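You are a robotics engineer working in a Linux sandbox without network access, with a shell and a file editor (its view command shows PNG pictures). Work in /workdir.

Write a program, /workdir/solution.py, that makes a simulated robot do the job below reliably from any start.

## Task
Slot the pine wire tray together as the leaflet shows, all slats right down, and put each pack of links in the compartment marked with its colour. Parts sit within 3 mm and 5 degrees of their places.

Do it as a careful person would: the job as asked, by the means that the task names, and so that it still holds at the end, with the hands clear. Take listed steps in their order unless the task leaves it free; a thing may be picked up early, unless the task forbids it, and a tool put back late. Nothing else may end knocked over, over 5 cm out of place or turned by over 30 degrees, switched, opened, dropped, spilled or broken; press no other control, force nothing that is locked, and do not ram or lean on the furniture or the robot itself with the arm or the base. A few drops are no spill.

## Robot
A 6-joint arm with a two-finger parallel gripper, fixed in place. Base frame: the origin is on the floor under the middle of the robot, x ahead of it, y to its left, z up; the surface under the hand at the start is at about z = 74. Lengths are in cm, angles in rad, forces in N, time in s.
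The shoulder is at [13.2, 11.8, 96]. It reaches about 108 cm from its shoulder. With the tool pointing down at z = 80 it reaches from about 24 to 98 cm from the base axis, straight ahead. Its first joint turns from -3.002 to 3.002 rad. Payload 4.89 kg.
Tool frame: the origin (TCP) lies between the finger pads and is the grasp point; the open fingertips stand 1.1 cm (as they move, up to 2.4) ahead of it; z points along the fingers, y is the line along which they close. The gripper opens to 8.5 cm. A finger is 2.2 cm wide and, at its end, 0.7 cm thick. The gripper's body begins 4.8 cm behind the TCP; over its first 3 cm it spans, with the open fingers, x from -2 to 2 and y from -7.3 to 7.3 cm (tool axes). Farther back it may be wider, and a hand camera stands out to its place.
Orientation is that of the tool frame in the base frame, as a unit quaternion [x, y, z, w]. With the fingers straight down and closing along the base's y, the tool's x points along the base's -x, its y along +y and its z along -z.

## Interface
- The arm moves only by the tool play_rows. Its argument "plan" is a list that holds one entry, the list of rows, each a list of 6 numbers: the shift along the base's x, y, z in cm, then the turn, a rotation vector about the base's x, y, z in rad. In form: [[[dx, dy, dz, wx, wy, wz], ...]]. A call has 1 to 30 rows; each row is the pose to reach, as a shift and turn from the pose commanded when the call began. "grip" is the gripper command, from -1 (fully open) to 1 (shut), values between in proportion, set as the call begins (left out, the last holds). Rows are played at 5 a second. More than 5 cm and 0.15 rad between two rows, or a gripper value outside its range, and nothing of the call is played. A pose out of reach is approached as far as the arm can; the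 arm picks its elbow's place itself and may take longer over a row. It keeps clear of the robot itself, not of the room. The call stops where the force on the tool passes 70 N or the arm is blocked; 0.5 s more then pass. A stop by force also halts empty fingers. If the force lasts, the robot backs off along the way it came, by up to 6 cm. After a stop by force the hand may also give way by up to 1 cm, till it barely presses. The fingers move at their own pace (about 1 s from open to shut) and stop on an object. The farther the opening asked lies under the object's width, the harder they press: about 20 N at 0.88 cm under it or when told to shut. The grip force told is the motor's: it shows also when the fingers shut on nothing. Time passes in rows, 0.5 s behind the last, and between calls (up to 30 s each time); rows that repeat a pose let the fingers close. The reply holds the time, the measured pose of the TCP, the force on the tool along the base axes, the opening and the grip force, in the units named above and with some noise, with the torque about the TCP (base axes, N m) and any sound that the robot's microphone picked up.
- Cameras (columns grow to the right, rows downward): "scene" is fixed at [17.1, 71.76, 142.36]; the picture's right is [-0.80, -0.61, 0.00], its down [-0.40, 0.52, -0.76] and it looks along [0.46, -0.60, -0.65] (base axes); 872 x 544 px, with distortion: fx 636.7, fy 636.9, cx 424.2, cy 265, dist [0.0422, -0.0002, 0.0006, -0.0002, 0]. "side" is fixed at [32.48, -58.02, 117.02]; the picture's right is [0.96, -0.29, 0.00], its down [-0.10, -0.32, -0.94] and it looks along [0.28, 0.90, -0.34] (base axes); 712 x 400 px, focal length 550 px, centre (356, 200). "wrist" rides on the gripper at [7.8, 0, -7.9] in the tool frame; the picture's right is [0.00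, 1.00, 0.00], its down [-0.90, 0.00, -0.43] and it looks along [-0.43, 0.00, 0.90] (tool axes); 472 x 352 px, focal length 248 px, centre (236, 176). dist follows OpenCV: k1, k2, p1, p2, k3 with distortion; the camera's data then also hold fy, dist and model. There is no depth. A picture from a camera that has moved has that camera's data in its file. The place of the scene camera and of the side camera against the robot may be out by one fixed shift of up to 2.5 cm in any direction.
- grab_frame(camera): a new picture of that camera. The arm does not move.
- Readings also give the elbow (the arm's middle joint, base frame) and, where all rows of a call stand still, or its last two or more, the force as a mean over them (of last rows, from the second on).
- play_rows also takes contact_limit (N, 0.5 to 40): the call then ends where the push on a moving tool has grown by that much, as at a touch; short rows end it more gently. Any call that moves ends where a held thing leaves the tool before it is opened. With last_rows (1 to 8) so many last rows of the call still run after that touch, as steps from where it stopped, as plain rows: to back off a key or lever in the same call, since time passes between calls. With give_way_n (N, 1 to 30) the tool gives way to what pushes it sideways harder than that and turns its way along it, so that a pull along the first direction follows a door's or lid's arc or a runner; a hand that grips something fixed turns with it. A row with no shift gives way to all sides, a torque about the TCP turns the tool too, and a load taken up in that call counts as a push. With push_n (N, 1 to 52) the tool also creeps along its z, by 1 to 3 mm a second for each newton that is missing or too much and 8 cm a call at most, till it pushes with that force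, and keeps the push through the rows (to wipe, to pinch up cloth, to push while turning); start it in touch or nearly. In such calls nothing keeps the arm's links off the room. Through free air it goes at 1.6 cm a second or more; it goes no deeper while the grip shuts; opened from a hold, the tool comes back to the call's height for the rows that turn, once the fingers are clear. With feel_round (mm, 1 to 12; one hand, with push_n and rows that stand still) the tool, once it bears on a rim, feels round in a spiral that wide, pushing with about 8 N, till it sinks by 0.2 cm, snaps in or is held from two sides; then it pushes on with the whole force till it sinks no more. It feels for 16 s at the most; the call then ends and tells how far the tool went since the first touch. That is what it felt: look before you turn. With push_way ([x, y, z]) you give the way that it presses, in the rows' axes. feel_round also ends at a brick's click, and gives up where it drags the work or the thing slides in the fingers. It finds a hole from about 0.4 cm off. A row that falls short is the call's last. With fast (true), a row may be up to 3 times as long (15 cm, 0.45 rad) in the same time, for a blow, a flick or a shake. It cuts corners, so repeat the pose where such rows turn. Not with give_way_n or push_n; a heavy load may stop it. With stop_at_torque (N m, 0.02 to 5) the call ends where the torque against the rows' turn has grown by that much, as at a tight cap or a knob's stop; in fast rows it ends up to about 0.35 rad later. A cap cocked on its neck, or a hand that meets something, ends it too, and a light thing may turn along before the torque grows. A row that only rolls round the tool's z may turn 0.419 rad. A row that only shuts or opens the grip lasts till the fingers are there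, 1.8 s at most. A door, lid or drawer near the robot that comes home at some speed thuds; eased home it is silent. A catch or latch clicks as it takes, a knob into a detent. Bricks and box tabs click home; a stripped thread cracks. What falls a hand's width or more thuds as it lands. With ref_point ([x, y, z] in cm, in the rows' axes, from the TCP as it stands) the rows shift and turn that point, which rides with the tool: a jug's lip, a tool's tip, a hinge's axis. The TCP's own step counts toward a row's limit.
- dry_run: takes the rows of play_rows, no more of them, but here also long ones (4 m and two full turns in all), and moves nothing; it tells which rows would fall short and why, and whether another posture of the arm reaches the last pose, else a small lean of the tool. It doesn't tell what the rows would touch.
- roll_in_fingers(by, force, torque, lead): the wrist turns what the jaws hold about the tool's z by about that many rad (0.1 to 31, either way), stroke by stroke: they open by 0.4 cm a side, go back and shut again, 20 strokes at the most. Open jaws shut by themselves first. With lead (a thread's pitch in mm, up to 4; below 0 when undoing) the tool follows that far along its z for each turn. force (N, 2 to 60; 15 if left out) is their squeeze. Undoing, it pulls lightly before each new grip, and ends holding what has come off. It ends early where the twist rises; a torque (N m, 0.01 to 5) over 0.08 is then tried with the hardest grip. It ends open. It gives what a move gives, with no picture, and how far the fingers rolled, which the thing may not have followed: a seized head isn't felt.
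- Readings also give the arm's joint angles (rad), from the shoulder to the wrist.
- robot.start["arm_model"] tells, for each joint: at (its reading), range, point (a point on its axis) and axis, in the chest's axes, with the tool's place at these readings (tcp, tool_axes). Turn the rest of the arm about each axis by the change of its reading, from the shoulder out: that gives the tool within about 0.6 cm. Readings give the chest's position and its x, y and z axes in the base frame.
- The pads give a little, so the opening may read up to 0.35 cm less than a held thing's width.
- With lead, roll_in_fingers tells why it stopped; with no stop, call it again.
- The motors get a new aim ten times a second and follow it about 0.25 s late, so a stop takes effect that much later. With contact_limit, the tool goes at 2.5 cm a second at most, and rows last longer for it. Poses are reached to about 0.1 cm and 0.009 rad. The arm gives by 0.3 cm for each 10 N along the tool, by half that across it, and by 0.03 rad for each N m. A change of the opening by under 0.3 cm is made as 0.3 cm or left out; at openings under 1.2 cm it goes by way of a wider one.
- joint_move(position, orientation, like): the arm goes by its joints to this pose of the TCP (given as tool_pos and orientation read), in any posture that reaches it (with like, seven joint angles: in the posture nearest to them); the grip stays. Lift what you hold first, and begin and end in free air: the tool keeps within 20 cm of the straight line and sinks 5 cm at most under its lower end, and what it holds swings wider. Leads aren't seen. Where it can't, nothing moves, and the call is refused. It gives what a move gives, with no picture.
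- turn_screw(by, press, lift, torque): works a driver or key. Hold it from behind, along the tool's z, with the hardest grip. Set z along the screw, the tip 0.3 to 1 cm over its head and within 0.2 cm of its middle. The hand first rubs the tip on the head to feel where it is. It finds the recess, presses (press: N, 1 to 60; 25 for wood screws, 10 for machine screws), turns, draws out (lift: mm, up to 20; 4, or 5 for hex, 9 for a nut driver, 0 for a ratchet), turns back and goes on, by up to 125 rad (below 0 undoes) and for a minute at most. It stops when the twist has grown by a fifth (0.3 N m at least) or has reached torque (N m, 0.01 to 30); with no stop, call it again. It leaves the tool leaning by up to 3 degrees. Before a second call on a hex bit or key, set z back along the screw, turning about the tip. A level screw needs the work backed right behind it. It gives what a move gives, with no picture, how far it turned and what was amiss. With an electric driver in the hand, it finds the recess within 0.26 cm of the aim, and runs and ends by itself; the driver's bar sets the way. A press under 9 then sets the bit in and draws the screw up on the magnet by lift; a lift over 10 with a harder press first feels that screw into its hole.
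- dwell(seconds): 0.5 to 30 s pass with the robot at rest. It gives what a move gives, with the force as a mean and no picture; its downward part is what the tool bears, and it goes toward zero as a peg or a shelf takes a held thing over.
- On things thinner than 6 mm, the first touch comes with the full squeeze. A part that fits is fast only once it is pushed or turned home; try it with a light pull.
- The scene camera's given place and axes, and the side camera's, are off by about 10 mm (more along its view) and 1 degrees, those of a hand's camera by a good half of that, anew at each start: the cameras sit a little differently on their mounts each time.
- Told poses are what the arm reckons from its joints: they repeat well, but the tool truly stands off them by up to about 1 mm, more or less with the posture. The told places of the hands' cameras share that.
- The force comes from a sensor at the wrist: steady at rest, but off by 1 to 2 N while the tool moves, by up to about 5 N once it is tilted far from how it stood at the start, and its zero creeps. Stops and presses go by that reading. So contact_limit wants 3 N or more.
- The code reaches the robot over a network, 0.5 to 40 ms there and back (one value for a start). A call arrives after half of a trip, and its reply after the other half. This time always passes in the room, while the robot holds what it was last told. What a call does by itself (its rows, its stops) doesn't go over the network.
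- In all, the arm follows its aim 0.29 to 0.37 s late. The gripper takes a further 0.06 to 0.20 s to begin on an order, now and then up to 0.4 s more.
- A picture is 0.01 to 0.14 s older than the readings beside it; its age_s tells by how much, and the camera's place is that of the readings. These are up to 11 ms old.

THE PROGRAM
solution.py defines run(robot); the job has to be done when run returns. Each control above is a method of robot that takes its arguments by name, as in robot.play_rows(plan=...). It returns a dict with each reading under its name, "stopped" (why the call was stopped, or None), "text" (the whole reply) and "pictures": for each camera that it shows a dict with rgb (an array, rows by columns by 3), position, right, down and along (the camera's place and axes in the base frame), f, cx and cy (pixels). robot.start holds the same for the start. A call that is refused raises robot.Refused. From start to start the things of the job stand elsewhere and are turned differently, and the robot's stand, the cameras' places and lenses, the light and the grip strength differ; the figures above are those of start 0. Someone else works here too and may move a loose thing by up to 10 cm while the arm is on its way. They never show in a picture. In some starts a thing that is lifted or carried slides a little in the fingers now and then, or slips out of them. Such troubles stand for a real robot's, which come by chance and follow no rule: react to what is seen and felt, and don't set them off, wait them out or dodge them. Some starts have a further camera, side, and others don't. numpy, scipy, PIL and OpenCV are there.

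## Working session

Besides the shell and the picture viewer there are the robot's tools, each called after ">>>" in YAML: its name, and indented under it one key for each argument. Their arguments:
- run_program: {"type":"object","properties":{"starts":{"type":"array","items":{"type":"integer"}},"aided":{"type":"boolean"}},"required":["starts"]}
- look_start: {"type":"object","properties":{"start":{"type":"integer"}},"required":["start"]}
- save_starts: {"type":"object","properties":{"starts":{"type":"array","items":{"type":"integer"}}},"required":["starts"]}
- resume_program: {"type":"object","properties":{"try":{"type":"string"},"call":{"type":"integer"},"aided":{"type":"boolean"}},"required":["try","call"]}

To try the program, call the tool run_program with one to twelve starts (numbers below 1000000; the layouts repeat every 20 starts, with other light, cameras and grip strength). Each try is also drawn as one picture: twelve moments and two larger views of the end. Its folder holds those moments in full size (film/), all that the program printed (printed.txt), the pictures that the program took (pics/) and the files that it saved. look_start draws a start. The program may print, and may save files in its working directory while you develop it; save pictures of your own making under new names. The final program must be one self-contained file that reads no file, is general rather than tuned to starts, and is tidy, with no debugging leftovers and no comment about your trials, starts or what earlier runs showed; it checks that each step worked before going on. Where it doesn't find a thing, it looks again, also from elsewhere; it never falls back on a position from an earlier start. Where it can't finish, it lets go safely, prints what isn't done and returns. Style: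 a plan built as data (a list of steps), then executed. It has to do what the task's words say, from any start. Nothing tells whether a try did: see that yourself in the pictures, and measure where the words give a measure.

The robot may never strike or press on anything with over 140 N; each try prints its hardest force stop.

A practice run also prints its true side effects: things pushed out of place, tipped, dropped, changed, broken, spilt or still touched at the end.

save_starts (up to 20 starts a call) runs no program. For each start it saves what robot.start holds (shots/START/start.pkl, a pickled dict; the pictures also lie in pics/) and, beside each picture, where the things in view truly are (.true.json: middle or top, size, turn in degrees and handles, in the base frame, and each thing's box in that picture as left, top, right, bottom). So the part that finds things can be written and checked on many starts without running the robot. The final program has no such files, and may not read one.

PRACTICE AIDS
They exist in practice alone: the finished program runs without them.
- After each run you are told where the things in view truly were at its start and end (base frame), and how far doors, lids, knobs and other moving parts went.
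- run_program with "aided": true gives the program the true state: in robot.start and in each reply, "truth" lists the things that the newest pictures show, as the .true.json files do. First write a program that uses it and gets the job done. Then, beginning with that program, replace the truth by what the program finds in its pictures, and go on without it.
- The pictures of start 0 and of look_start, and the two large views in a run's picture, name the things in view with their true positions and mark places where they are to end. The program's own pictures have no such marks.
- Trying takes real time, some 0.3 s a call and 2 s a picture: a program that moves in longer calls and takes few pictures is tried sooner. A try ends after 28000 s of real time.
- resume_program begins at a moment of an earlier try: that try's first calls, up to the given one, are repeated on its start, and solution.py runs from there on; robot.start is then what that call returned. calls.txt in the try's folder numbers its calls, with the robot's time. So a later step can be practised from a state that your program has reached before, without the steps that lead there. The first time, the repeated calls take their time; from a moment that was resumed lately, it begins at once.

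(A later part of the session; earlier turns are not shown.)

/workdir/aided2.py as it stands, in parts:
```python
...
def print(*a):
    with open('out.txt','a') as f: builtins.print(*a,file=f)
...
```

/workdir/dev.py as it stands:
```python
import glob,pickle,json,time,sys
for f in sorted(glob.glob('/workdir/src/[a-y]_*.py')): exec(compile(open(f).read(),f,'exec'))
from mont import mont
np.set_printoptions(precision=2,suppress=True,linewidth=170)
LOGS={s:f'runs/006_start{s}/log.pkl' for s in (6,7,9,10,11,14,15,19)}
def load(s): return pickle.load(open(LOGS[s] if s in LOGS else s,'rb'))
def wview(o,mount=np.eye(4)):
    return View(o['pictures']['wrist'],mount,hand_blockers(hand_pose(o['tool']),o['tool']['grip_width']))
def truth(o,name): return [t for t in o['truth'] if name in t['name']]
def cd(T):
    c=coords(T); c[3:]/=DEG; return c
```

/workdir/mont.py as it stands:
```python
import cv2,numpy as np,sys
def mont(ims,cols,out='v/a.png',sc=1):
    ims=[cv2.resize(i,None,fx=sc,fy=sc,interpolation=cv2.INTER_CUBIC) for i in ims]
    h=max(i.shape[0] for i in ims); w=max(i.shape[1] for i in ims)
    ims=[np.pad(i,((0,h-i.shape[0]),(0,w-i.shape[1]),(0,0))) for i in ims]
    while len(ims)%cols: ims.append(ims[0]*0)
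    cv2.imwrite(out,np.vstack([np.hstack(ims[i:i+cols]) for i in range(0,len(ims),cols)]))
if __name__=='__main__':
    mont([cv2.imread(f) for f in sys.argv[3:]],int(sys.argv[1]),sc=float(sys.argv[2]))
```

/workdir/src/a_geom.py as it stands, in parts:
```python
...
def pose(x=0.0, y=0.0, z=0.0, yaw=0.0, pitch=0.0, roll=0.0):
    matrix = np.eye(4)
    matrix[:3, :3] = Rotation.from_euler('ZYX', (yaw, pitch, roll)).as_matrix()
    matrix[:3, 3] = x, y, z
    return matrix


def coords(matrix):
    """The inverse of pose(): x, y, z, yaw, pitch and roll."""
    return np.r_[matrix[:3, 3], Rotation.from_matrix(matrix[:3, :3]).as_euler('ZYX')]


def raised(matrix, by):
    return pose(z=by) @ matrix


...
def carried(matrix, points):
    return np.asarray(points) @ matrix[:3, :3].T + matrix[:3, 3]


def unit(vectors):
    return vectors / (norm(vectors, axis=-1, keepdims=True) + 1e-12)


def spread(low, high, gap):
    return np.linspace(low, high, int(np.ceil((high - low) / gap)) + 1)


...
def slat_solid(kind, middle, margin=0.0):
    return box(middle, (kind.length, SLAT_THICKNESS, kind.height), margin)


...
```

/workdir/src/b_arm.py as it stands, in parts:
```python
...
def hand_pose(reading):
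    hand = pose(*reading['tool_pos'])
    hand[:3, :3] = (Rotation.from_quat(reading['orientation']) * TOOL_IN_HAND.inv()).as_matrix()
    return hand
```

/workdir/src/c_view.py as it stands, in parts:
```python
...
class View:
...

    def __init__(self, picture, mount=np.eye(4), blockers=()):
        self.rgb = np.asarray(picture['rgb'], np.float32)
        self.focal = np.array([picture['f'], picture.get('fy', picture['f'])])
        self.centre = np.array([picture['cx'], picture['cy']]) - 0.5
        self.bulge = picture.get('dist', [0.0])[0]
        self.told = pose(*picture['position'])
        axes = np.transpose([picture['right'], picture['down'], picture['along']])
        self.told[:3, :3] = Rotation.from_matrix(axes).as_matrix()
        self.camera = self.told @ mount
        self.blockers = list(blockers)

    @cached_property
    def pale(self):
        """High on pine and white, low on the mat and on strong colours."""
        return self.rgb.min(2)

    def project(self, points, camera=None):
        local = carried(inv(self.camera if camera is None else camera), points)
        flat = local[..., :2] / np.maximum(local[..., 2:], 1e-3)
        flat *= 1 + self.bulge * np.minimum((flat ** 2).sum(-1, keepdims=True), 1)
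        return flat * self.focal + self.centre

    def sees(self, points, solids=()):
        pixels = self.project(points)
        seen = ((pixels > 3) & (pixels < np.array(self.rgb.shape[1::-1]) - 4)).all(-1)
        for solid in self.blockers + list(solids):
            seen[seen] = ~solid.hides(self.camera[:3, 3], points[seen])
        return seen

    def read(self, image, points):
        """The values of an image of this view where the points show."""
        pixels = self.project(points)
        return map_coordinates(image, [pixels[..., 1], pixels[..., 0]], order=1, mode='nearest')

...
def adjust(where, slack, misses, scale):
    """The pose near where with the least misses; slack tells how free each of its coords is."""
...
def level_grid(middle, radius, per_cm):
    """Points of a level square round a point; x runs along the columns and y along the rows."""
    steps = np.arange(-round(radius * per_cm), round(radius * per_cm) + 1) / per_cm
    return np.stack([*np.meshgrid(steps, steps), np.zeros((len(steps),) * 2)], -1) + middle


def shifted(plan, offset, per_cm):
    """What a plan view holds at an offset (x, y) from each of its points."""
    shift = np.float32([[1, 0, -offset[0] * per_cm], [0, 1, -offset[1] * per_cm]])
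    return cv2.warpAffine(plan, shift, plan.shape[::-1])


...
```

View /workdir/v/a.png

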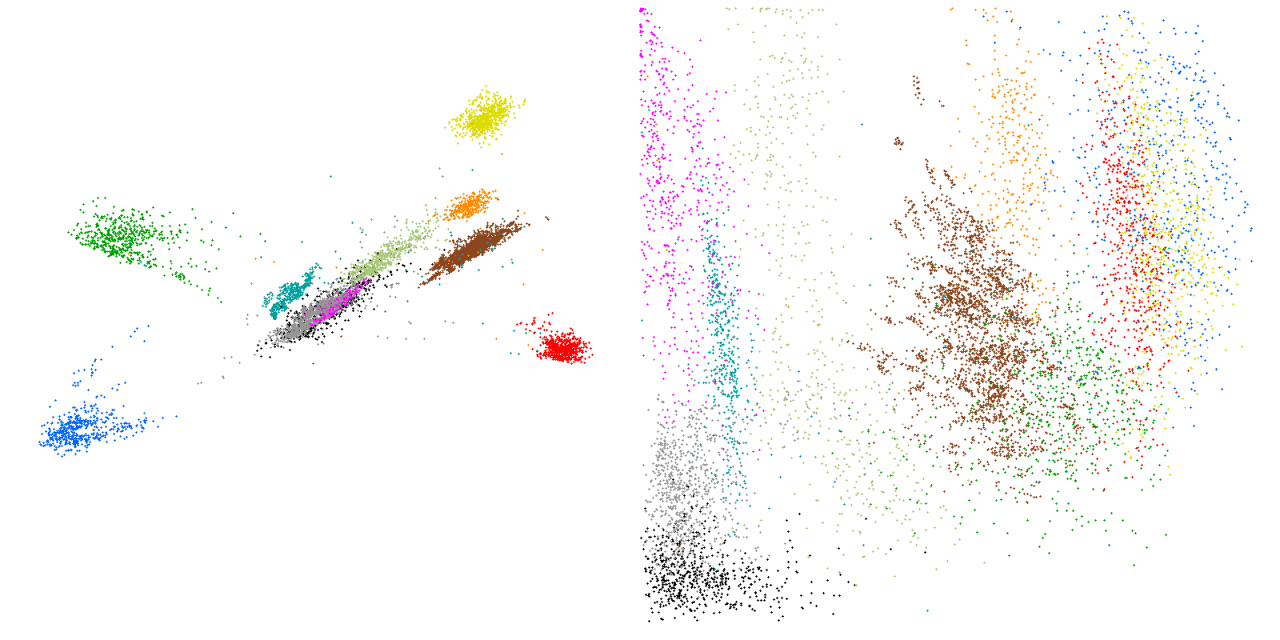

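```bash
cd /workdir && cat > src/e_pack.py <<'E'
# ---------------------------------------------------------------------------- finding packs

# Hue and its tolerance in degrees, and least saturation.  'band' is the paper round a pack.
HUES = {'band': (22, 10, 0.30), 'red': (-8, 16, 0.45), 'yellow': (53, 10, 0.58),
        'green': (155, 25, 0.34), 'blue': (205, 20, 0.42)}
BAND_HALF, SLEEVE_HALF = 0.7, 2.55      # along a pack: band, then coloured sleeves, then copper


def soft(value, width):
    return np.clip(0.5 + value / width, 0, 1)


def tint(view, colour):
    """How surely each pixel has a colour.  Black and white are judged against nearby bands."""
    hue, saturation, value = view.hsv
    if colour in HUES:
        middle, tolerance, least = HUES[colour]
        return (soft(tolerance - abs((hue - middle + 180) % 360 - 180), 6)
                * soft(saturation - least, 0.12) * soft(value * saturation - 16, 12))
    band = cv2.erode(tint(view, 'band'), np.ones((5, 5))) + 1e-4
    lightness = value * cv2.blur(band, (121, 121)) / cv2.blur(band * value, (121, 121))
    if colour == 'black':
        return soft(0.36 - lightness, 0.16)
    return soft(lightness - 1.0, 0.3) * soft(0.15 - saturation, 0.08)


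def spot_pack(view, colour, middle, radius):
    """The rough pose of a pack, taken to lie level with a point and near it, or None."""
    per_cm = 4
    grid = level_grid(np.add(middle, (0, 0, 0.9)), radius + 3, per_cm)
    seen = view.sees(grid)
    band, sleeve = (cv2.GaussianBlur(view.read(tint(view, name), grid) * seen, (0, 0), 1) for name in ('band', colour))
    copper = np.minimum(4 * cv2.dilate(band, np.ones((3, 3))), 1)
    parts = [(band, 0), (sleeve, -1.5), (sleeve, 1.5)] + (colour == 'black') * [(copper, -2.75), (copper, 2.75)]
    best, found = 0.35, None
    for yaw in np.arange(-90, 90, 10) * DEG:
        turn = pose(yaw=yaw)[:2, :2]
        shares = [np.mean([shifted(plan, turn @ (x, y), per_cm) for y in (-0.8, 0, 0.8)], 0) for plan, x in parts]
        scores = 0.8 * np.min(shares, 0) + 0.2 * np.mean(shares, 0)
        if scores.max() > best:
            best, found = scores.max(), raised(pose(*grid.reshape(-1, 3)[scores.argmax()], yaw), -0.9)
    global SC; SC=best
    return found


def pack_face(view, where, blur, solids):
    """Points over a pack and just round it as a view sees it, and their due band and sleeve tints."""
    towards = unit(carried(inv(where), view.camera[:3, 3])[1:])
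    across = np.array([towards[1], -towards[0]])
    corners = PACK_WIDTH / 2 * np.array([(np.cos(a), np.sin(a)) for a in np.arange(6) * 60 * DEG])
    edge = corners[np.argmax(corners @ across)]
    front = corners[corners @ (-edge[1], edge[0]) > -0.01]
    front = front[np.argsort(front @ across)]
    x, side = (a.ravel() for a in np.meshgrid(spread(-3, 3, 0.15), spread(-1.7, 1.7, 0.15)))
    height = np.interp(side, front @ across, front @ towards)
    points = np.c_[x, np.outer(side, across) + np.outer(height, towards)]
    inside, banded = soft(edge @ across - abs(side), 3 * blur), soft(BAND_HALF - abs(x), 3 * blur)
    seen = view.sees(carried(where, points), solids)
    middle = seen & (abs(x) < 1.6)
    return ((points[middle], (inside * banded)[middle]),
            (points[seen], (inside * (soft(SLEEVE_HALF - abs(x), 3 * blur) - banded))[seen]))


def fit_pack(views, colour, where, slack, solids=()):
    """Fit a pack to the pictures: its pose, and how well its least agreeing part agrees (0 to 1)."""
    tints = [(tint(view, 'band'), tint(view, colour)) for view in views]
    for blur in (0.3, 0.12):
        parts = []
        for view, images in zip(views, tints):
            pixels = blur * view.focal[0] / norm((where - view.camera)[:3, 3])
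            parts += [(view, cv2.GaussianBlur(image, (0, 0), pixels), weight, *face)
                      for image, weight, face in zip(images, (1, 0.5), pack_face(view, where, blur, solids))]
        where = adjust(where, slack, lambda at: np.concatenate(
            [weight * (view.read(image, carried(at, points)) - due) for view, image, weight, points, due in parts]), 0.4)
    return where, min(view.read(image, carried(where, points[due > 0.9])).sum() / max((due > 0.9).sum(), 25)
                      for view, image, _, points, due in parts)


def find_pack(views, colour, middle, radius, solids):
    """The pose of a pack that two views both show near a point, or None."""
    rough = [spot_pack(view, colour, middle, radius) for view in views]
    if any(guess is None for guess in rough):
        return None
    eyes = np.array([view.camera[:3, 3] for view in views])
    rays = unit(np.array(rough)[:, :3, 3] - eyes)
    ranges = np.linalg.lstsq(np.c_[rays[0], -rays[1]], eyes[1] - eyes[0], rcond=None)[0]
    top = (eyes + ranges[:, None] * rays).mean(0)
    where = raised(pose(*top, coords(rough[-1])[3]), 0)
    where, agreeing = fit_pack(views, colour, where, (1, 1, 1, 0.3, 0.2, 0), solids)
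    return where, agreeing


E
python - <<'E'
s=open('src/c_view.py').read()
s=s.replace('''    def project(self''','''    @cached_property
    def hsv(self):
        return cv2.split(cv2.cvtColor(cv2.GaussianBlur(self.rgb * self.gains, (0, 0), 0.8), cv2.COLOR_RGB2HSV))

    def project(self''',1).replace("blockers=()):","gains=1.0, blockers=()):").replace("        self.blockers = list(blockers)","        self.gains = np.float32(gains)\n        self.blockers = list(blockers)")
open('src/c_view.py','w').write(s)
s=open('dev.py').read()
s=s.replace("def wview(o,mount=np.eye(4)):","def wview(o,mount=np.eye(4),gains=1.):").replace("mount,hand_blockers","mount,gains,hand_blockers")
s+='''
SEATS_=[(LONG,pose(x,0,5-2.9,90*DEG)) for x in (7.6,0,-7.6)]+[(SHORT,pose(0,y,2.5)) for y in (11.4,-11.4,3.8,-3.8)]
def gains_(v,P):
    pts=carried(P,[(x,y,-1.4) for x in (-11,-12,11,12) for y in np.arange(-14,14,.3)])
    c=np.median([v.read(v.rgb[...,k],pts) for k in range(3)],1)
    g=np.array([.96,1,1.04])/c
    return g/g[1]
'''
open('dev.py','w').write(s)
E
cat > t7.py <<'E'
from dev import *
import dev
M=pickle.load(open('M.pkl','rb'))
for s in LOGS:
    L=load(s); m,P=M[s]; walls=[slat_solid(k,P@T,.1) for k,T in SEATS_]; v=wview(L[0],m); g=gains_(v,P)
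    v=wview(L[1],m);print(s,g,np.array([v.read(v.rgb[...,k],carried(P,[(-3.8,0,0)]))[0] for k in range(3)])*g)
    for col in ('black','white','green','yellow','red','blue'):
        get=lambda tg:([o for o in L if o['tag']==col+' '+tg and 'wrist' in o['pictures']] or [None])[-1]
        a,b=get('look1'),get('look2'); t=truth(b,col)[0]; t0=time.time()
        r=find_pack([wview(a,m,g),wview(b,m,g)],col,[t['centre'][0]+2,t['centre'][1]-3,76.1],12,walls if s!=10 else ())
        err=lambda T,t:np.r_[T[:3,3]-t['centre'],round((cd(T)[3]-t['yaw']+90)%180-90,1)]
        out=f' {col:6} '+('None' if r is None else f"{dev.SC:.2f} {err(r[0],t)} {cd(r[0])[4]:.0f}/{t['tilt']} {r[1]:.2f}")
        o=get('out')
        if o and s!=10:
            t=truth(o,col)[0]; T,ag=fit_pack([wview(o,m,g)],col,pose(t['centre'][0]+.3,t['centre'][1]-.3,77.525,(t['yaw']+5)*DEG),(1,1,0,.3,0,0),walls)
            out+=f' out {err(T,t)[[0,1,3]]} {ag:.2f}'
            o=get('over'); t=truth(o,col)[0]; H=hand_pose(o['tool'])
            T,ag=fit_pack([wview(o,m,g)],col,H@pose(.3,0,-1.75),(1,0,.3,0,.1,0))
            out+=f" held {cd(inv(H)@T)[[0,2,4]]} {carried(inv(H),t['centre'])[[0,2]]} {ag:.2f}"
        print(out)
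E
time python t7.py
```

```text
6 [1.06 1.   1.02] [239.32 235.72 238.59]
 black  0.77 [-0.04  0.01 -0.04 -1.3 ] -1/60 0.74 out [-0.04 -0.    1.5 ] 0.86 held [ 0.14 -1.81 -1.79] [-0.05 -1.66] 0.35
 white  0.81 [-0.05 -0.08 -0.22 -1.2 ] -8/12 0.43 out [-0.06 -0.04  2.2 ] 0.76 held [-0.12 -1.87 -3.48] [-0.01 -1.69] 0.74
 green  0.77 [-0.05 -0.01 -0.21 -0.6 ] 3/0 0.79
 yellow 0.91 [ 0.   -0.02 -0.15  0.  ] 0/0 0.91 out [-0.02 -0.04  1.7 ] 0.80 held [ 0.13 -1.68 -2.6 ] [ 0.08 -1.77] 0.60
 red    0.95 [-0.03  0.02 -0.01  0.1 ] -1/0 0.96 out [-0.06  0.01  1.9 ] 0.91 held [ 0.06 -1.7  -2.21] [ 0.   -1.74] 0.61
 blue   0.90 [ 0.03 -0.   -0.17  0.1 ] 0/0 0.91 out [-0.02 -0.07  0.4 ] 0.85 held [ 0.12 -1.75 -1.75] [-0.01 -1.66] 0.59
7 [0.99 1.   1.09] [175.01 177.86 185.44]
 black  0.92 [-0.01  0.03 -0.05  0.1 ] -2/0 0.85 out [-0.02  0.    0.7 ] 0.86 held [ 0.08 -1.83 -0.61] [-0.01 -1.7 ] 0.54
 white  0.93 [-0.03  0.02 -0.06 -0.3 ] 0/0 0.90 out [0.02 0.02 1.3 ] 0.85 held [ 0.03 -1.76 -0.8 ] [ 0.05 -1.79] 0.56
 green  0.92 [-0.12 -0.03 -0.17 -0.6 ] -10/19 0.59 out [-0.06 -0.03  1.7 ] 0.71 held [-0.37 -1.98 -0.9 ] [-0.06 -1.78] 0.77
 yellow 0.86 [-0.04  0.05 -0.21  0.4 ] -1/60 0.91 out [0.03 0.   2.3 ] 0.73 held [ 0.05 -1.75 -2.08] [ 0.04 -1.73] 0.51
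 red    0.94 [ 0.02  0.03 -0.14  0.4 ] -1/0 0.95 out [-0.02 -0.    1.  ] 0.91 held [ 0.   -1.75 -2.49] [-0.05 -1.78] 0.67
 blue   0.93 [-0.03 -0.07 -0.12 -1.  ] -8/15 0.95 out [ 0.02 -0.05  3.3 ] 0.80 held [-0.22 -1.65 -5.75] [ 0.01 -1.73] 0.70
9 [0.97 1.   1.08] [246.77 255.   275.69]
 black  0.86 [ 0.04  0.03 -0.11  0.3 ] -2/0 0.76 out [-0.03 -0.07  2.  ] 0.77 held [ 0.07 -1.93  0.78] [ 0.01 -1.76] 0.77
 white  0.89 [-0.01 -0.03 -0.06 -0.2 ] 0/0 0.92 out [-0.02 -0.05  2.  ] 0.85 held [-0.05 -1.83  0.54] [ 0.03 -1.8 ] 0.79
 green  0.92 [ 0.01 -0.03 -0.13  0.  ] 2/0 0.91 out [ 0.06 -0.1   5.1 ] 0.79 held [ 0.14 -1.79  0.07] [ 0.1  -1.63] 0.79
 yellow 0.90 [ 0.03 -0.01 -0.15 -0.1 ] 1/0 0.92 out [ 0.06 -0.06  1.1 ] 0.77 held [ 0.03 -1.77 -0.49] [ 0.05 -1.81] 0.74
 red    0.94 [ 0.05 -0.02 -0.16  0.5 ] -1/0 0.96 out [ 0.01 -0.04  0.8 ] 0.93 held [-0.02 -1.74 -1.76] [ 0.05 -1.75] 0.85
 blue   0.84 [-0.   -0.07 -0.24  0.5 ] 0/60 0.91
10 [0.96 1.   1.11] [224.82 229.   238.56]
 black  0.90 [0.04 0.02 0.04 0.4 ] -2/0 0.78
 white  0.90 [ 0.05 -0.13 -0.12  1.  ] -1/0 0.85
 green  0.92 [ 0.05 -0.07 -0.11 -0.6 ] 1/0 0.90
 yellow 0.93 [ 0.02 -0.03 -0.06 -0.4 ] 2/0 0.93
 red    0.96 [ 0.07 -0.03 -0.08  0.5 ] -1/0 0.96
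 blue   0.87 [-0.02 -0.04 -0.08 -0.2 ] 2/0 0.92
11 [1.01 1.   1.01] [255.42 252.46 257.6 ]
 black  0.89 [ 0.06  0.03 -0.08  0.9 ] -3/0 0.81 out [-0.04  0.02  2.1 ] 0.81 held [ 0.07 -1.99  0.82] [-0.1  -1.79] 0.76
 white  0.88 [ 0.01 -0.05 -0.06 -0.2 ] 1/0 0.74 out [ 0.   -0.05  2.3 ] 0.77 held [-0.03 -1.75 -0.37] [-0.11 -1.73] 0.74
 green  0.92 [ 0.06 -0.03 -0.16  0.2 ] 2/0 0.91 out [ 0.04 -0.03  2.3 ] 0.75 held [ 0.09 -1.88  1.13] [-0.01 -1.66] 0.82
 yellow 0.93 [ 0.05 -0.01 -0.13  0.  ] 1/0 0.94 out [-0.06 -0.01 -0.  ] 0.84 held [ 0.12 -1.75 -2.28] [-0.02 -1.75] 0.65
 red    0.88 [ 0.04  0.04 -0.1   0.5 ] 1/0 0.96
 blue   0.92 [ 0.03  0.01 -0.12  0.5 ] 0/0 0.93 out [-0.01 -0.01 -0.3 ] 0.85 held [ 0.06 -1.74 -1.52] [-0.02 -1.64] 0.17
14 [0.98 1.   1.06] [227.1  226.8  231.41]
 black  0.79 [ 0.14 -0.04 -0.13  1.5 ] -2/0 0.68 out [ 0.03 -0.1   1.8 ] 0.27 held [ 0.19 -1.68 -3.98] [-0.16 -1.67] 0.06
 white  0.92 [ 0.1  -0.07 -0.16 -0.3 ] 0/0 0.89 out [ 0.02 -0.11  0.7 ] 0.84 held [ 0.02 -1.7  -2.13] [ 0.1  -1.66] 0.52
 green  0.92 [-0.01 -0.04 -0.12 -0.5 ] 2/0 0.92 out [-0.02 -0.15  1.3 ] 0.77 held [-0.03 -1.75 -0.47] [ 0.07 -1.68] 0.59
 yellow 0.92 [ 0.07 -0.02 -0.2  -0.2 ] 1/0 0.93 out [ 0.1  -0.14  0.9 ] 0.80 held [ 0.03 -1.74 -0.45] [ 0.09 -1.68] 0.46
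 red    0.91 [ 0.04  0.02 -0.13 -0.4 ] -2/0 0.96
 blue   0.90 [ 0.13 -0.04 -0.23 -0.  ] 0/0 0.90 out [ 0.12 -0.18  0.9 ] 0.81 held [ 0.13 -1.71 -2.56] [ 0.13 -1.78] 0.10
15 [0.98 1.   1.02] [248.81 254.57 257.72]
 black  0.83 [ 0.09  0.05 -0.07  0.4 ] -3/0 0.78 out [ 0.03 -0.03  0.1 ] 0.80 held [ 0.1  -1.99  0.29] [-0.04 -1.81] 0.78
 white  0.88 [-0.02 -0.07 -0.22 -1.4 ] -0/0 0.94
 green  0.92 [ 0.04 -0.01 -0.12  0.  ] 2/0 0.91 out [0.08 0.03 1.3 ] 0.78 held [ 0.03 -1.79 -0.66] [-0.05 -1.76] 0.72
 yellow 0.92 [ 0.04  0.01 -0.11 -0.2 ] 1/0 0.93 out [ 0.03  0.03 -0.1 ] 0.83 held [ 0.12 -1.74 -1.56] [ 0.02 -1.79] 0.63
 red    0.94 [ 0.06  0.   -0.07  0.4 ] -1/0 0.96 out [-0.04  0.02  0.3 ] 0.95 held [ 0.07 -1.76 -1.94] [ 0.   -1.76] 0.73
 blue   0.91 [ 0.06 -0.06 -0.15  0.1 ] -7/16 0.95 out [ 0.14 -0.04  3.1 ] 0.82 held [-0.31 -1.74 -1.8 ] [-0.04 -1.79] 0.92
19 [1.01 1.   0.99] [235.14 234.53 233.89]
 black  0.82 [ 0.03  0.11 -0.3   0.7 ] -12/17 0.73 out [0.05 0.05 4.  ] 0.78 held [-0.46 -1.77 -0.74] [-0.11 -1.77] 0.74
 white  0.86 [-0.    0.08 -0.09  0.5 ] -1/0 0.94 out [-0.07  0.04  1.7 ] 0.75 held [ 0.1  -1.85  0.02] [ 0.   -1.75] 0.63
 green  0.92 [ 0.04  0.02 -0.17 -0.1 ] 2/0 0.90 out [0.08 0.06 1.2 ] 0.59 held [ 0.07 -1.98  2.12] [ 0.02 -1.78] 0.16
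 yellow 0.91 [ 0.04  0.05 -0.14 -0.  ] 1/0 0.91 out [0.04 0.03 1.9 ] 0.83 held [ 0.01 -1.78 -1.46] [-0.09 -1.78] 0.64
 red    0.93 [ 0.06  0.06 -0.1   0.3 ] -1/0 0.95 out [-0.01  0.06  1.6 ] 0.95 held [ 0.   -1.94  1.75] [-0.11 -1.83] 0.74
 blue   0.90 [-0.01  0.05 -0.12 -0.2 ] 1/0 0.91 out [-0.01  0.11  0.8 ] 0.83 held [-0.07 -1.75 -1.94] [-0.04 -1.8 ] 0.10
real	0m14.095s
user	0m14.099s
sys	0m0.245s
```

```bash
cd /workdir && sed -i "s/return map_coordinates(image, \[pixels\[..., 1\], pixels\[..., 0\]\], order=1, mode='nearest')/return map_coordinates(image, [pixels[..., 1], pixels[..., 0]], float, order=1, mode='nearest')/" src/c_view.py && python t7.py | awk 'NR<15 || NR>42' && cat > t5.py <<'E'
from dev import *
M=pickle.load(open('M.pkl','rb'))
ims=[]
for s,col,tg in ((11,'blue','over'),(14,'black','over'),(14,'black','out'),(19,'green','over'),(19,'blue','over'),(6,'white','look1'),(7,'green','look2'),(7,'white','over')):
    L=load(s); m,P=M[s]; g=gains_(wview(L[0],m),P)
    o=[o for o in L if o['tag']==col+' '+tg and 'wrist' in o['pictures']][-1]; v=wview(o,m,g)
    sl=(slice(100,310),slice(130,330)) if tg!='look1' else (slice(100,310),slice(100,300))
    ims.append(np.vstack([v.rgb[sl][...,::-1],255*np.dstack([0*v.pale,tint(v,col),tint(v,'band')])[sl]]).astype(np.uint8))
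    t=truth(o,col)[0]; print(s,col,[round(float(v.read(c,np.array([t['centre']])+[0,0,1.1])[0]),2) for c in v.hsv])
mont(ims,8,sc=1.1)
E
python t5.py
```

```text
6 [1.06 1.   1.02] [239.32 235.72 238.59]
 black  0.77 [-0.04 -0.01 -0.01 -1.4 ] -3/60 0.73 out [-0.05  0.01 -0.5 ] 0.86 held [  1.59  -2.56 -32.79] [-0.05 -1.66] 0.33
 white  0.81 [-0.03 -0.07 -0.19 -0.4 ] -10/12 0.43 out [-0.06 -0.04  1.6 ] 0.75 held [  0.27  -1.97 -13.99] [-0.01 -1.69] 0.81
 green  0.77 [-0.06  0.04 -0.15 -0.8 ] 5/0 0.80
 yellow 0.91 [-0.07 -0.01 -0.06 -0.7 ] 3/0 0.91 out [-0.09 -0.04 -0.4 ] 0.80 held [  0.48  -1.8  -10.71] [ 0.08 -1.77] 0.45
 red    0.95 [-0.05  0.02  0.02  0.  ] 0/0 0.96 out [-0.07  0.01  1.7 ] 0.91 held [  0.36  -1.68 -12.64] [ 0.   -1.74] 0.50
 blue   0.90 [-0.05 -0.01 -0.06 -0.6 ] 3/0 0.91 out [-0.04 -0.07  0.4 ] 0.85 held [  0.42  -1.75 -11.23] [-0.01 -1.66] 0.49
7 [0.99 1.   1.09] [175.01 177.86 185.44]
 black  0.92 [-0.03  0.04 -0.01  0.1 ] -2/0 0.85 out [-0.01  0.    0.4 ] 0.87 held [  2.12  -2.93 -43.17] [-0.01 -1.7 ] 0.44
 white  0.93 [-0.07  0.02 -0.01 -0.7 ] 2/0 0.90 out [0.01 0.02 0.7 ] 0.86 held [ 0.41 -2.05 -5.83] [ 0.05 -1.79] 0.62
 green  0.92 [-0.02 -0.   -0.15  0.3 ] -17/19 0.59 out [-0.19 -0.02 -1.  ] 0.71 held [  0.47  -2.26 -23.91] [-0.06 -1.78] 0.81
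 yellow 0.86 [-0.05  0.   -0.15  0.  ] -3/60 0.91 out [-0.05 -0.02  0.2 ] 0.73 held [  0.53  -1.95 -12.33] [ 0.04 -1.73] 0.59
 red    0.94 [-0.01  0.04 -0.08  0.3 ] -0/0 0.95 out [-0.03 -0.    0.9 ] 0.91 held [  0.37  -1.89 -10.96] [-0.05 -1.78] 0.68
 blue   0.93 [ 0.03 -0.04 -0.12 -0.5 ] -12/15 0.95 out [-0.02 -0.07  1.6 ] 0.81 held [  0.28  -1.74 -21.48] [ 0.01 -1.73] 0.73
15 [0.98 1.   1.02] [248.81 254.57 257.72]
 black  0.83 [ 0.08  0.05 -0.04  0.1 ] -3/0 0.77 out [ 0.03 -0.03 -0.  ] 0.80 held [  1.57  -3.11 -17.47] [-0.04 -1.81] 0.91
 white  0.88 [-0.02  0.   -0.14 -1.4 ] 2/0 0.95
 green  0.92 [-0.01 -0.01 -0.06 -0.5 ] 3/0 0.92 out [0.02 0.04 0.8 ] 0.78 held [ 0.81 -2.39 -9.19] [-0.05 -1.76] 0.81
 yellow 0.92 [-0.01  0.02 -0.05 -0.6 ] 3/0 0.93 out [-0.01  0.03 -0.8 ] 0.83 held [ 0.49 -1.91 -8.52] [ 0.02 -1.79] 0.70
 red    0.94 [ 0.03  0.01 -0.03  0.2 ] -0/0 0.96 out [-0.04  0.03  0.1 ] 0.95 held [  0.44  -1.86 -11.06] [ 0.   -1.76] 0.75
 blue   0.91 [ 0.09 -0.04 -0.15  0.3 ] -9/16 0.95 out [ 0.1  -0.03  1.3 ] 0.83 held [  0.29  -1.93 -16.65] [-0.04 -1.79] 0.94
19 [1.01 1.   0.99] [235.14 234.53 233.89]
 black  0.82 [ 0.01  0.11 -0.17  0.6 ] -15/17 0.72 out [0.05 0.04 3.2 ] 0.78 held [  1.29  -3.04 -24.71] [-0.11 -1.77] 0.85
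 white  0.86 [-0.01  0.05 -0.06  0.3 ] 1/0 0.94 out [-0.07  0.04  0.8 ] 0.75 held [ 0.77 -2.34 -7.24] [ 0.   -1.75] 0.66
 green  0.92 [-0.02  0.05 -0.09 -0.5 ] 4/0 0.90 out [-0.03  0.08 -4.6 ] 0.59 held [ 1.37 -3.13 -8.01] [ 0.02 -1.78] 0.19
 yellow 0.91 [-0.03  0.06 -0.03 -0.5 ] 3/0 0.91 out [0.02 0.03 1.6 ] 0.83 held [ 0.56 -2.15 -8.58] [-0.09 -1.78] 0.71
 red    0.93 [ 0.03  0.07 -0.05 -0.  ] -0/0 0.96 out [-0.01  0.06  1.  ] 0.95 held [  0.44  -1.96 -11.41] [-0.11 -1.83] 0.75
 blue   0.90 [-0.02  0.1  -0.06 -0.7 ] 3/0 0.92 out [ 0.01  0.11 -0.4 ] 0.83 held [ 0.33 -1.94 -8.56] [-0.04 -1.8 ] 0.09
11 blue [15.91, 0.24, 88.32]
14 black [17.27, 0.26, 76.86]
14 black [23.82, 0.41, 130.22]
19 green [20.95, 0.3, 71.8]
19 blue [20.42, 0.26, 79.65]
6 white [15.59, 0.24, 175.91]
7 green [25.02, 0.6, 98.18]
7 white [26.16, 0.67, 49.43]
```

View /workdir/v/a.png

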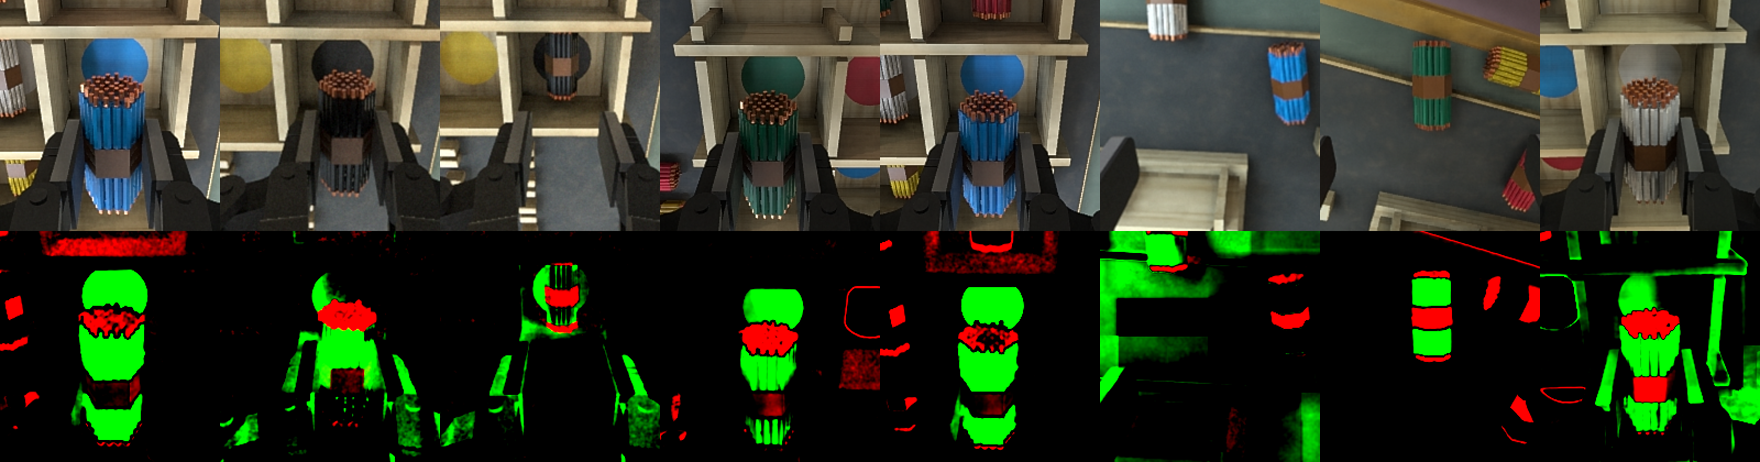

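```bash
cd /workdir && python - <<'E'
s=open('src/e_pack.py').read()
i=s.index('def tint'); j=s.index('def spot_pack')
s=s[:i]+'''def tint(view, colour):
    """How surely each pixel has a colour.  Black and white are judged against nearby bands."""
    hue, saturation, value = view.hsv
    if colour in HUES:
        middle, tolerance, least = HUES[colour]
        sure = (soft(tolerance - abs((hue - middle + 180) % 360 - 180), 6)
                * soft(saturation - least, 0.1) * soft(value * saturation - 13, 10))
    else:
        band = cv2.erode(tint(view, 'band'), np.ones((5, 5))) + 1e-4
        lightness = value * cv2.blur(band, (121, 121)) / cv2.blur(band * value + 1e-4, (121, 121))
        sure = (soft(0.38 - lightness, 0.16) if colour == 'black' else
                soft(lightness - 1.0, 0.3) * soft(0.15 - saturation, 0.08))
    if colour == 'band':
        return sure
    return cv2.morphologyEx(sure, cv2.MORPH_CLOSE, np.ones((5, 5)))     # over glints and gaps


'''+s[j:]
s=s.replace("'band': (22, 10, 0.30)","'band': (20, 11.5, 0.21)")
open('src/e_pack.py','w').write(s)
s=open('t7.py').read()
s=s.replace("(1,0,.3,0,.1,0)","(1,0,0,0,0,0)").replace("        print(out)","        print(out) if len(sys.argv)>1 else 0").replace("v=wview(L[1],m);print","v=wview(L[1],m);str if 1 else print")
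s=s.replace("for s in LOGS:","R={}\nfor s in LOGS:").replace("        o=get('out')\n","        o=get('out'); R.setdefault(('find',col),[]).append(np.r_[err(r[0],t),cd(r[0])[4]+t['tilt']%60,dev.SC,r[1]])\n")
s=s.replace("            o=get('over')","            R.setdefault(('out',col),[]).append(np.r_[err(T,t)[[0,1,3]],ag]); o=get('over')").replace('''            out+=f" held''','''            R.setdefault(('held',col),[]).append(np.r_[cd(inv(H)@T)[0],ag]); out+=f" held''')
s+='''for k in sorted(R): print(k,np.min(R[k],0),np.max(R[k],0))
'''
open('t7.py','w').write(s)
E
python t7.py
```

```text
('find', 'black') [-0.03 -0.04 -0.1  -1.6  -4.74  0.84  0.79] [0.14 0.1  0.14 0.9  1.19 0.95 0.87]
('find', 'blue') [-0.05 -0.04 -0.12 -0.7   2.35  0.86  0.92] [0.08 0.11 0.01 0.4  6.02 0.93 0.96]
('find', 'green') [-0.06 -0.08 -0.15 -1.2   0.16  0.8   0.82] [-0.    0.05  0.03  0.5   4.83  0.93  0.92]
('find', 'red') [-0.05 -0.02 -0.08 -0.5  -1.75  0.9   0.96] [0.04 0.07 0.04 0.4  0.35 0.96 0.97]
('find', 'white') [-0.07 -0.09 -0.13 -1.1  -0.4   0.83  0.82] [0.05 0.05 0.02 0.5  0.96 0.93 0.95]
('find', 'yellow') [-0.07 -0.02 -0.16 -0.8  -3.02  0.85  0.9 ] [0.01 0.06 0.03 0.   3.41 0.93 0.94]
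('held', 'black') [-0.51  0.18] [0.06 0.82]
('held', 'blue') [-0.35  0.19] [0.08 0.94]
('held', 'green') [-0.56  0.51] [0.11 0.89]
('held', 'red') [-0.12  0.69] [0.01 0.94]
('held', 'white') [-0.33  0.61] [-0.    0.87]
('held', 'yellow') [-0.07  0.53] [0.1  0.82]
('out', 'black') [-0.02 -0.1   0.2   0.53] [0.05 0.04 3.7  0.9 ]
('out', 'blue') [-0.03 -0.18 -0.6   0.84] [0.1  0.1  1.6  0.89]
('out', 'green') [-0.25 -0.15 -4.4   0.73] [0.05 0.08 1.5  0.81]
('out', 'red') [-0.07 -0.04  0.    0.91] [0.01 0.06 1.3  0.95]
('out', 'white') [-0.07 -0.13  0.6   0.77] [0.02 0.03 1.5  0.9 ]
('out', 'yellow') [-0.1  -0.14 -0.6   0.71] [0.08 0.03 1.7  0.83]
```

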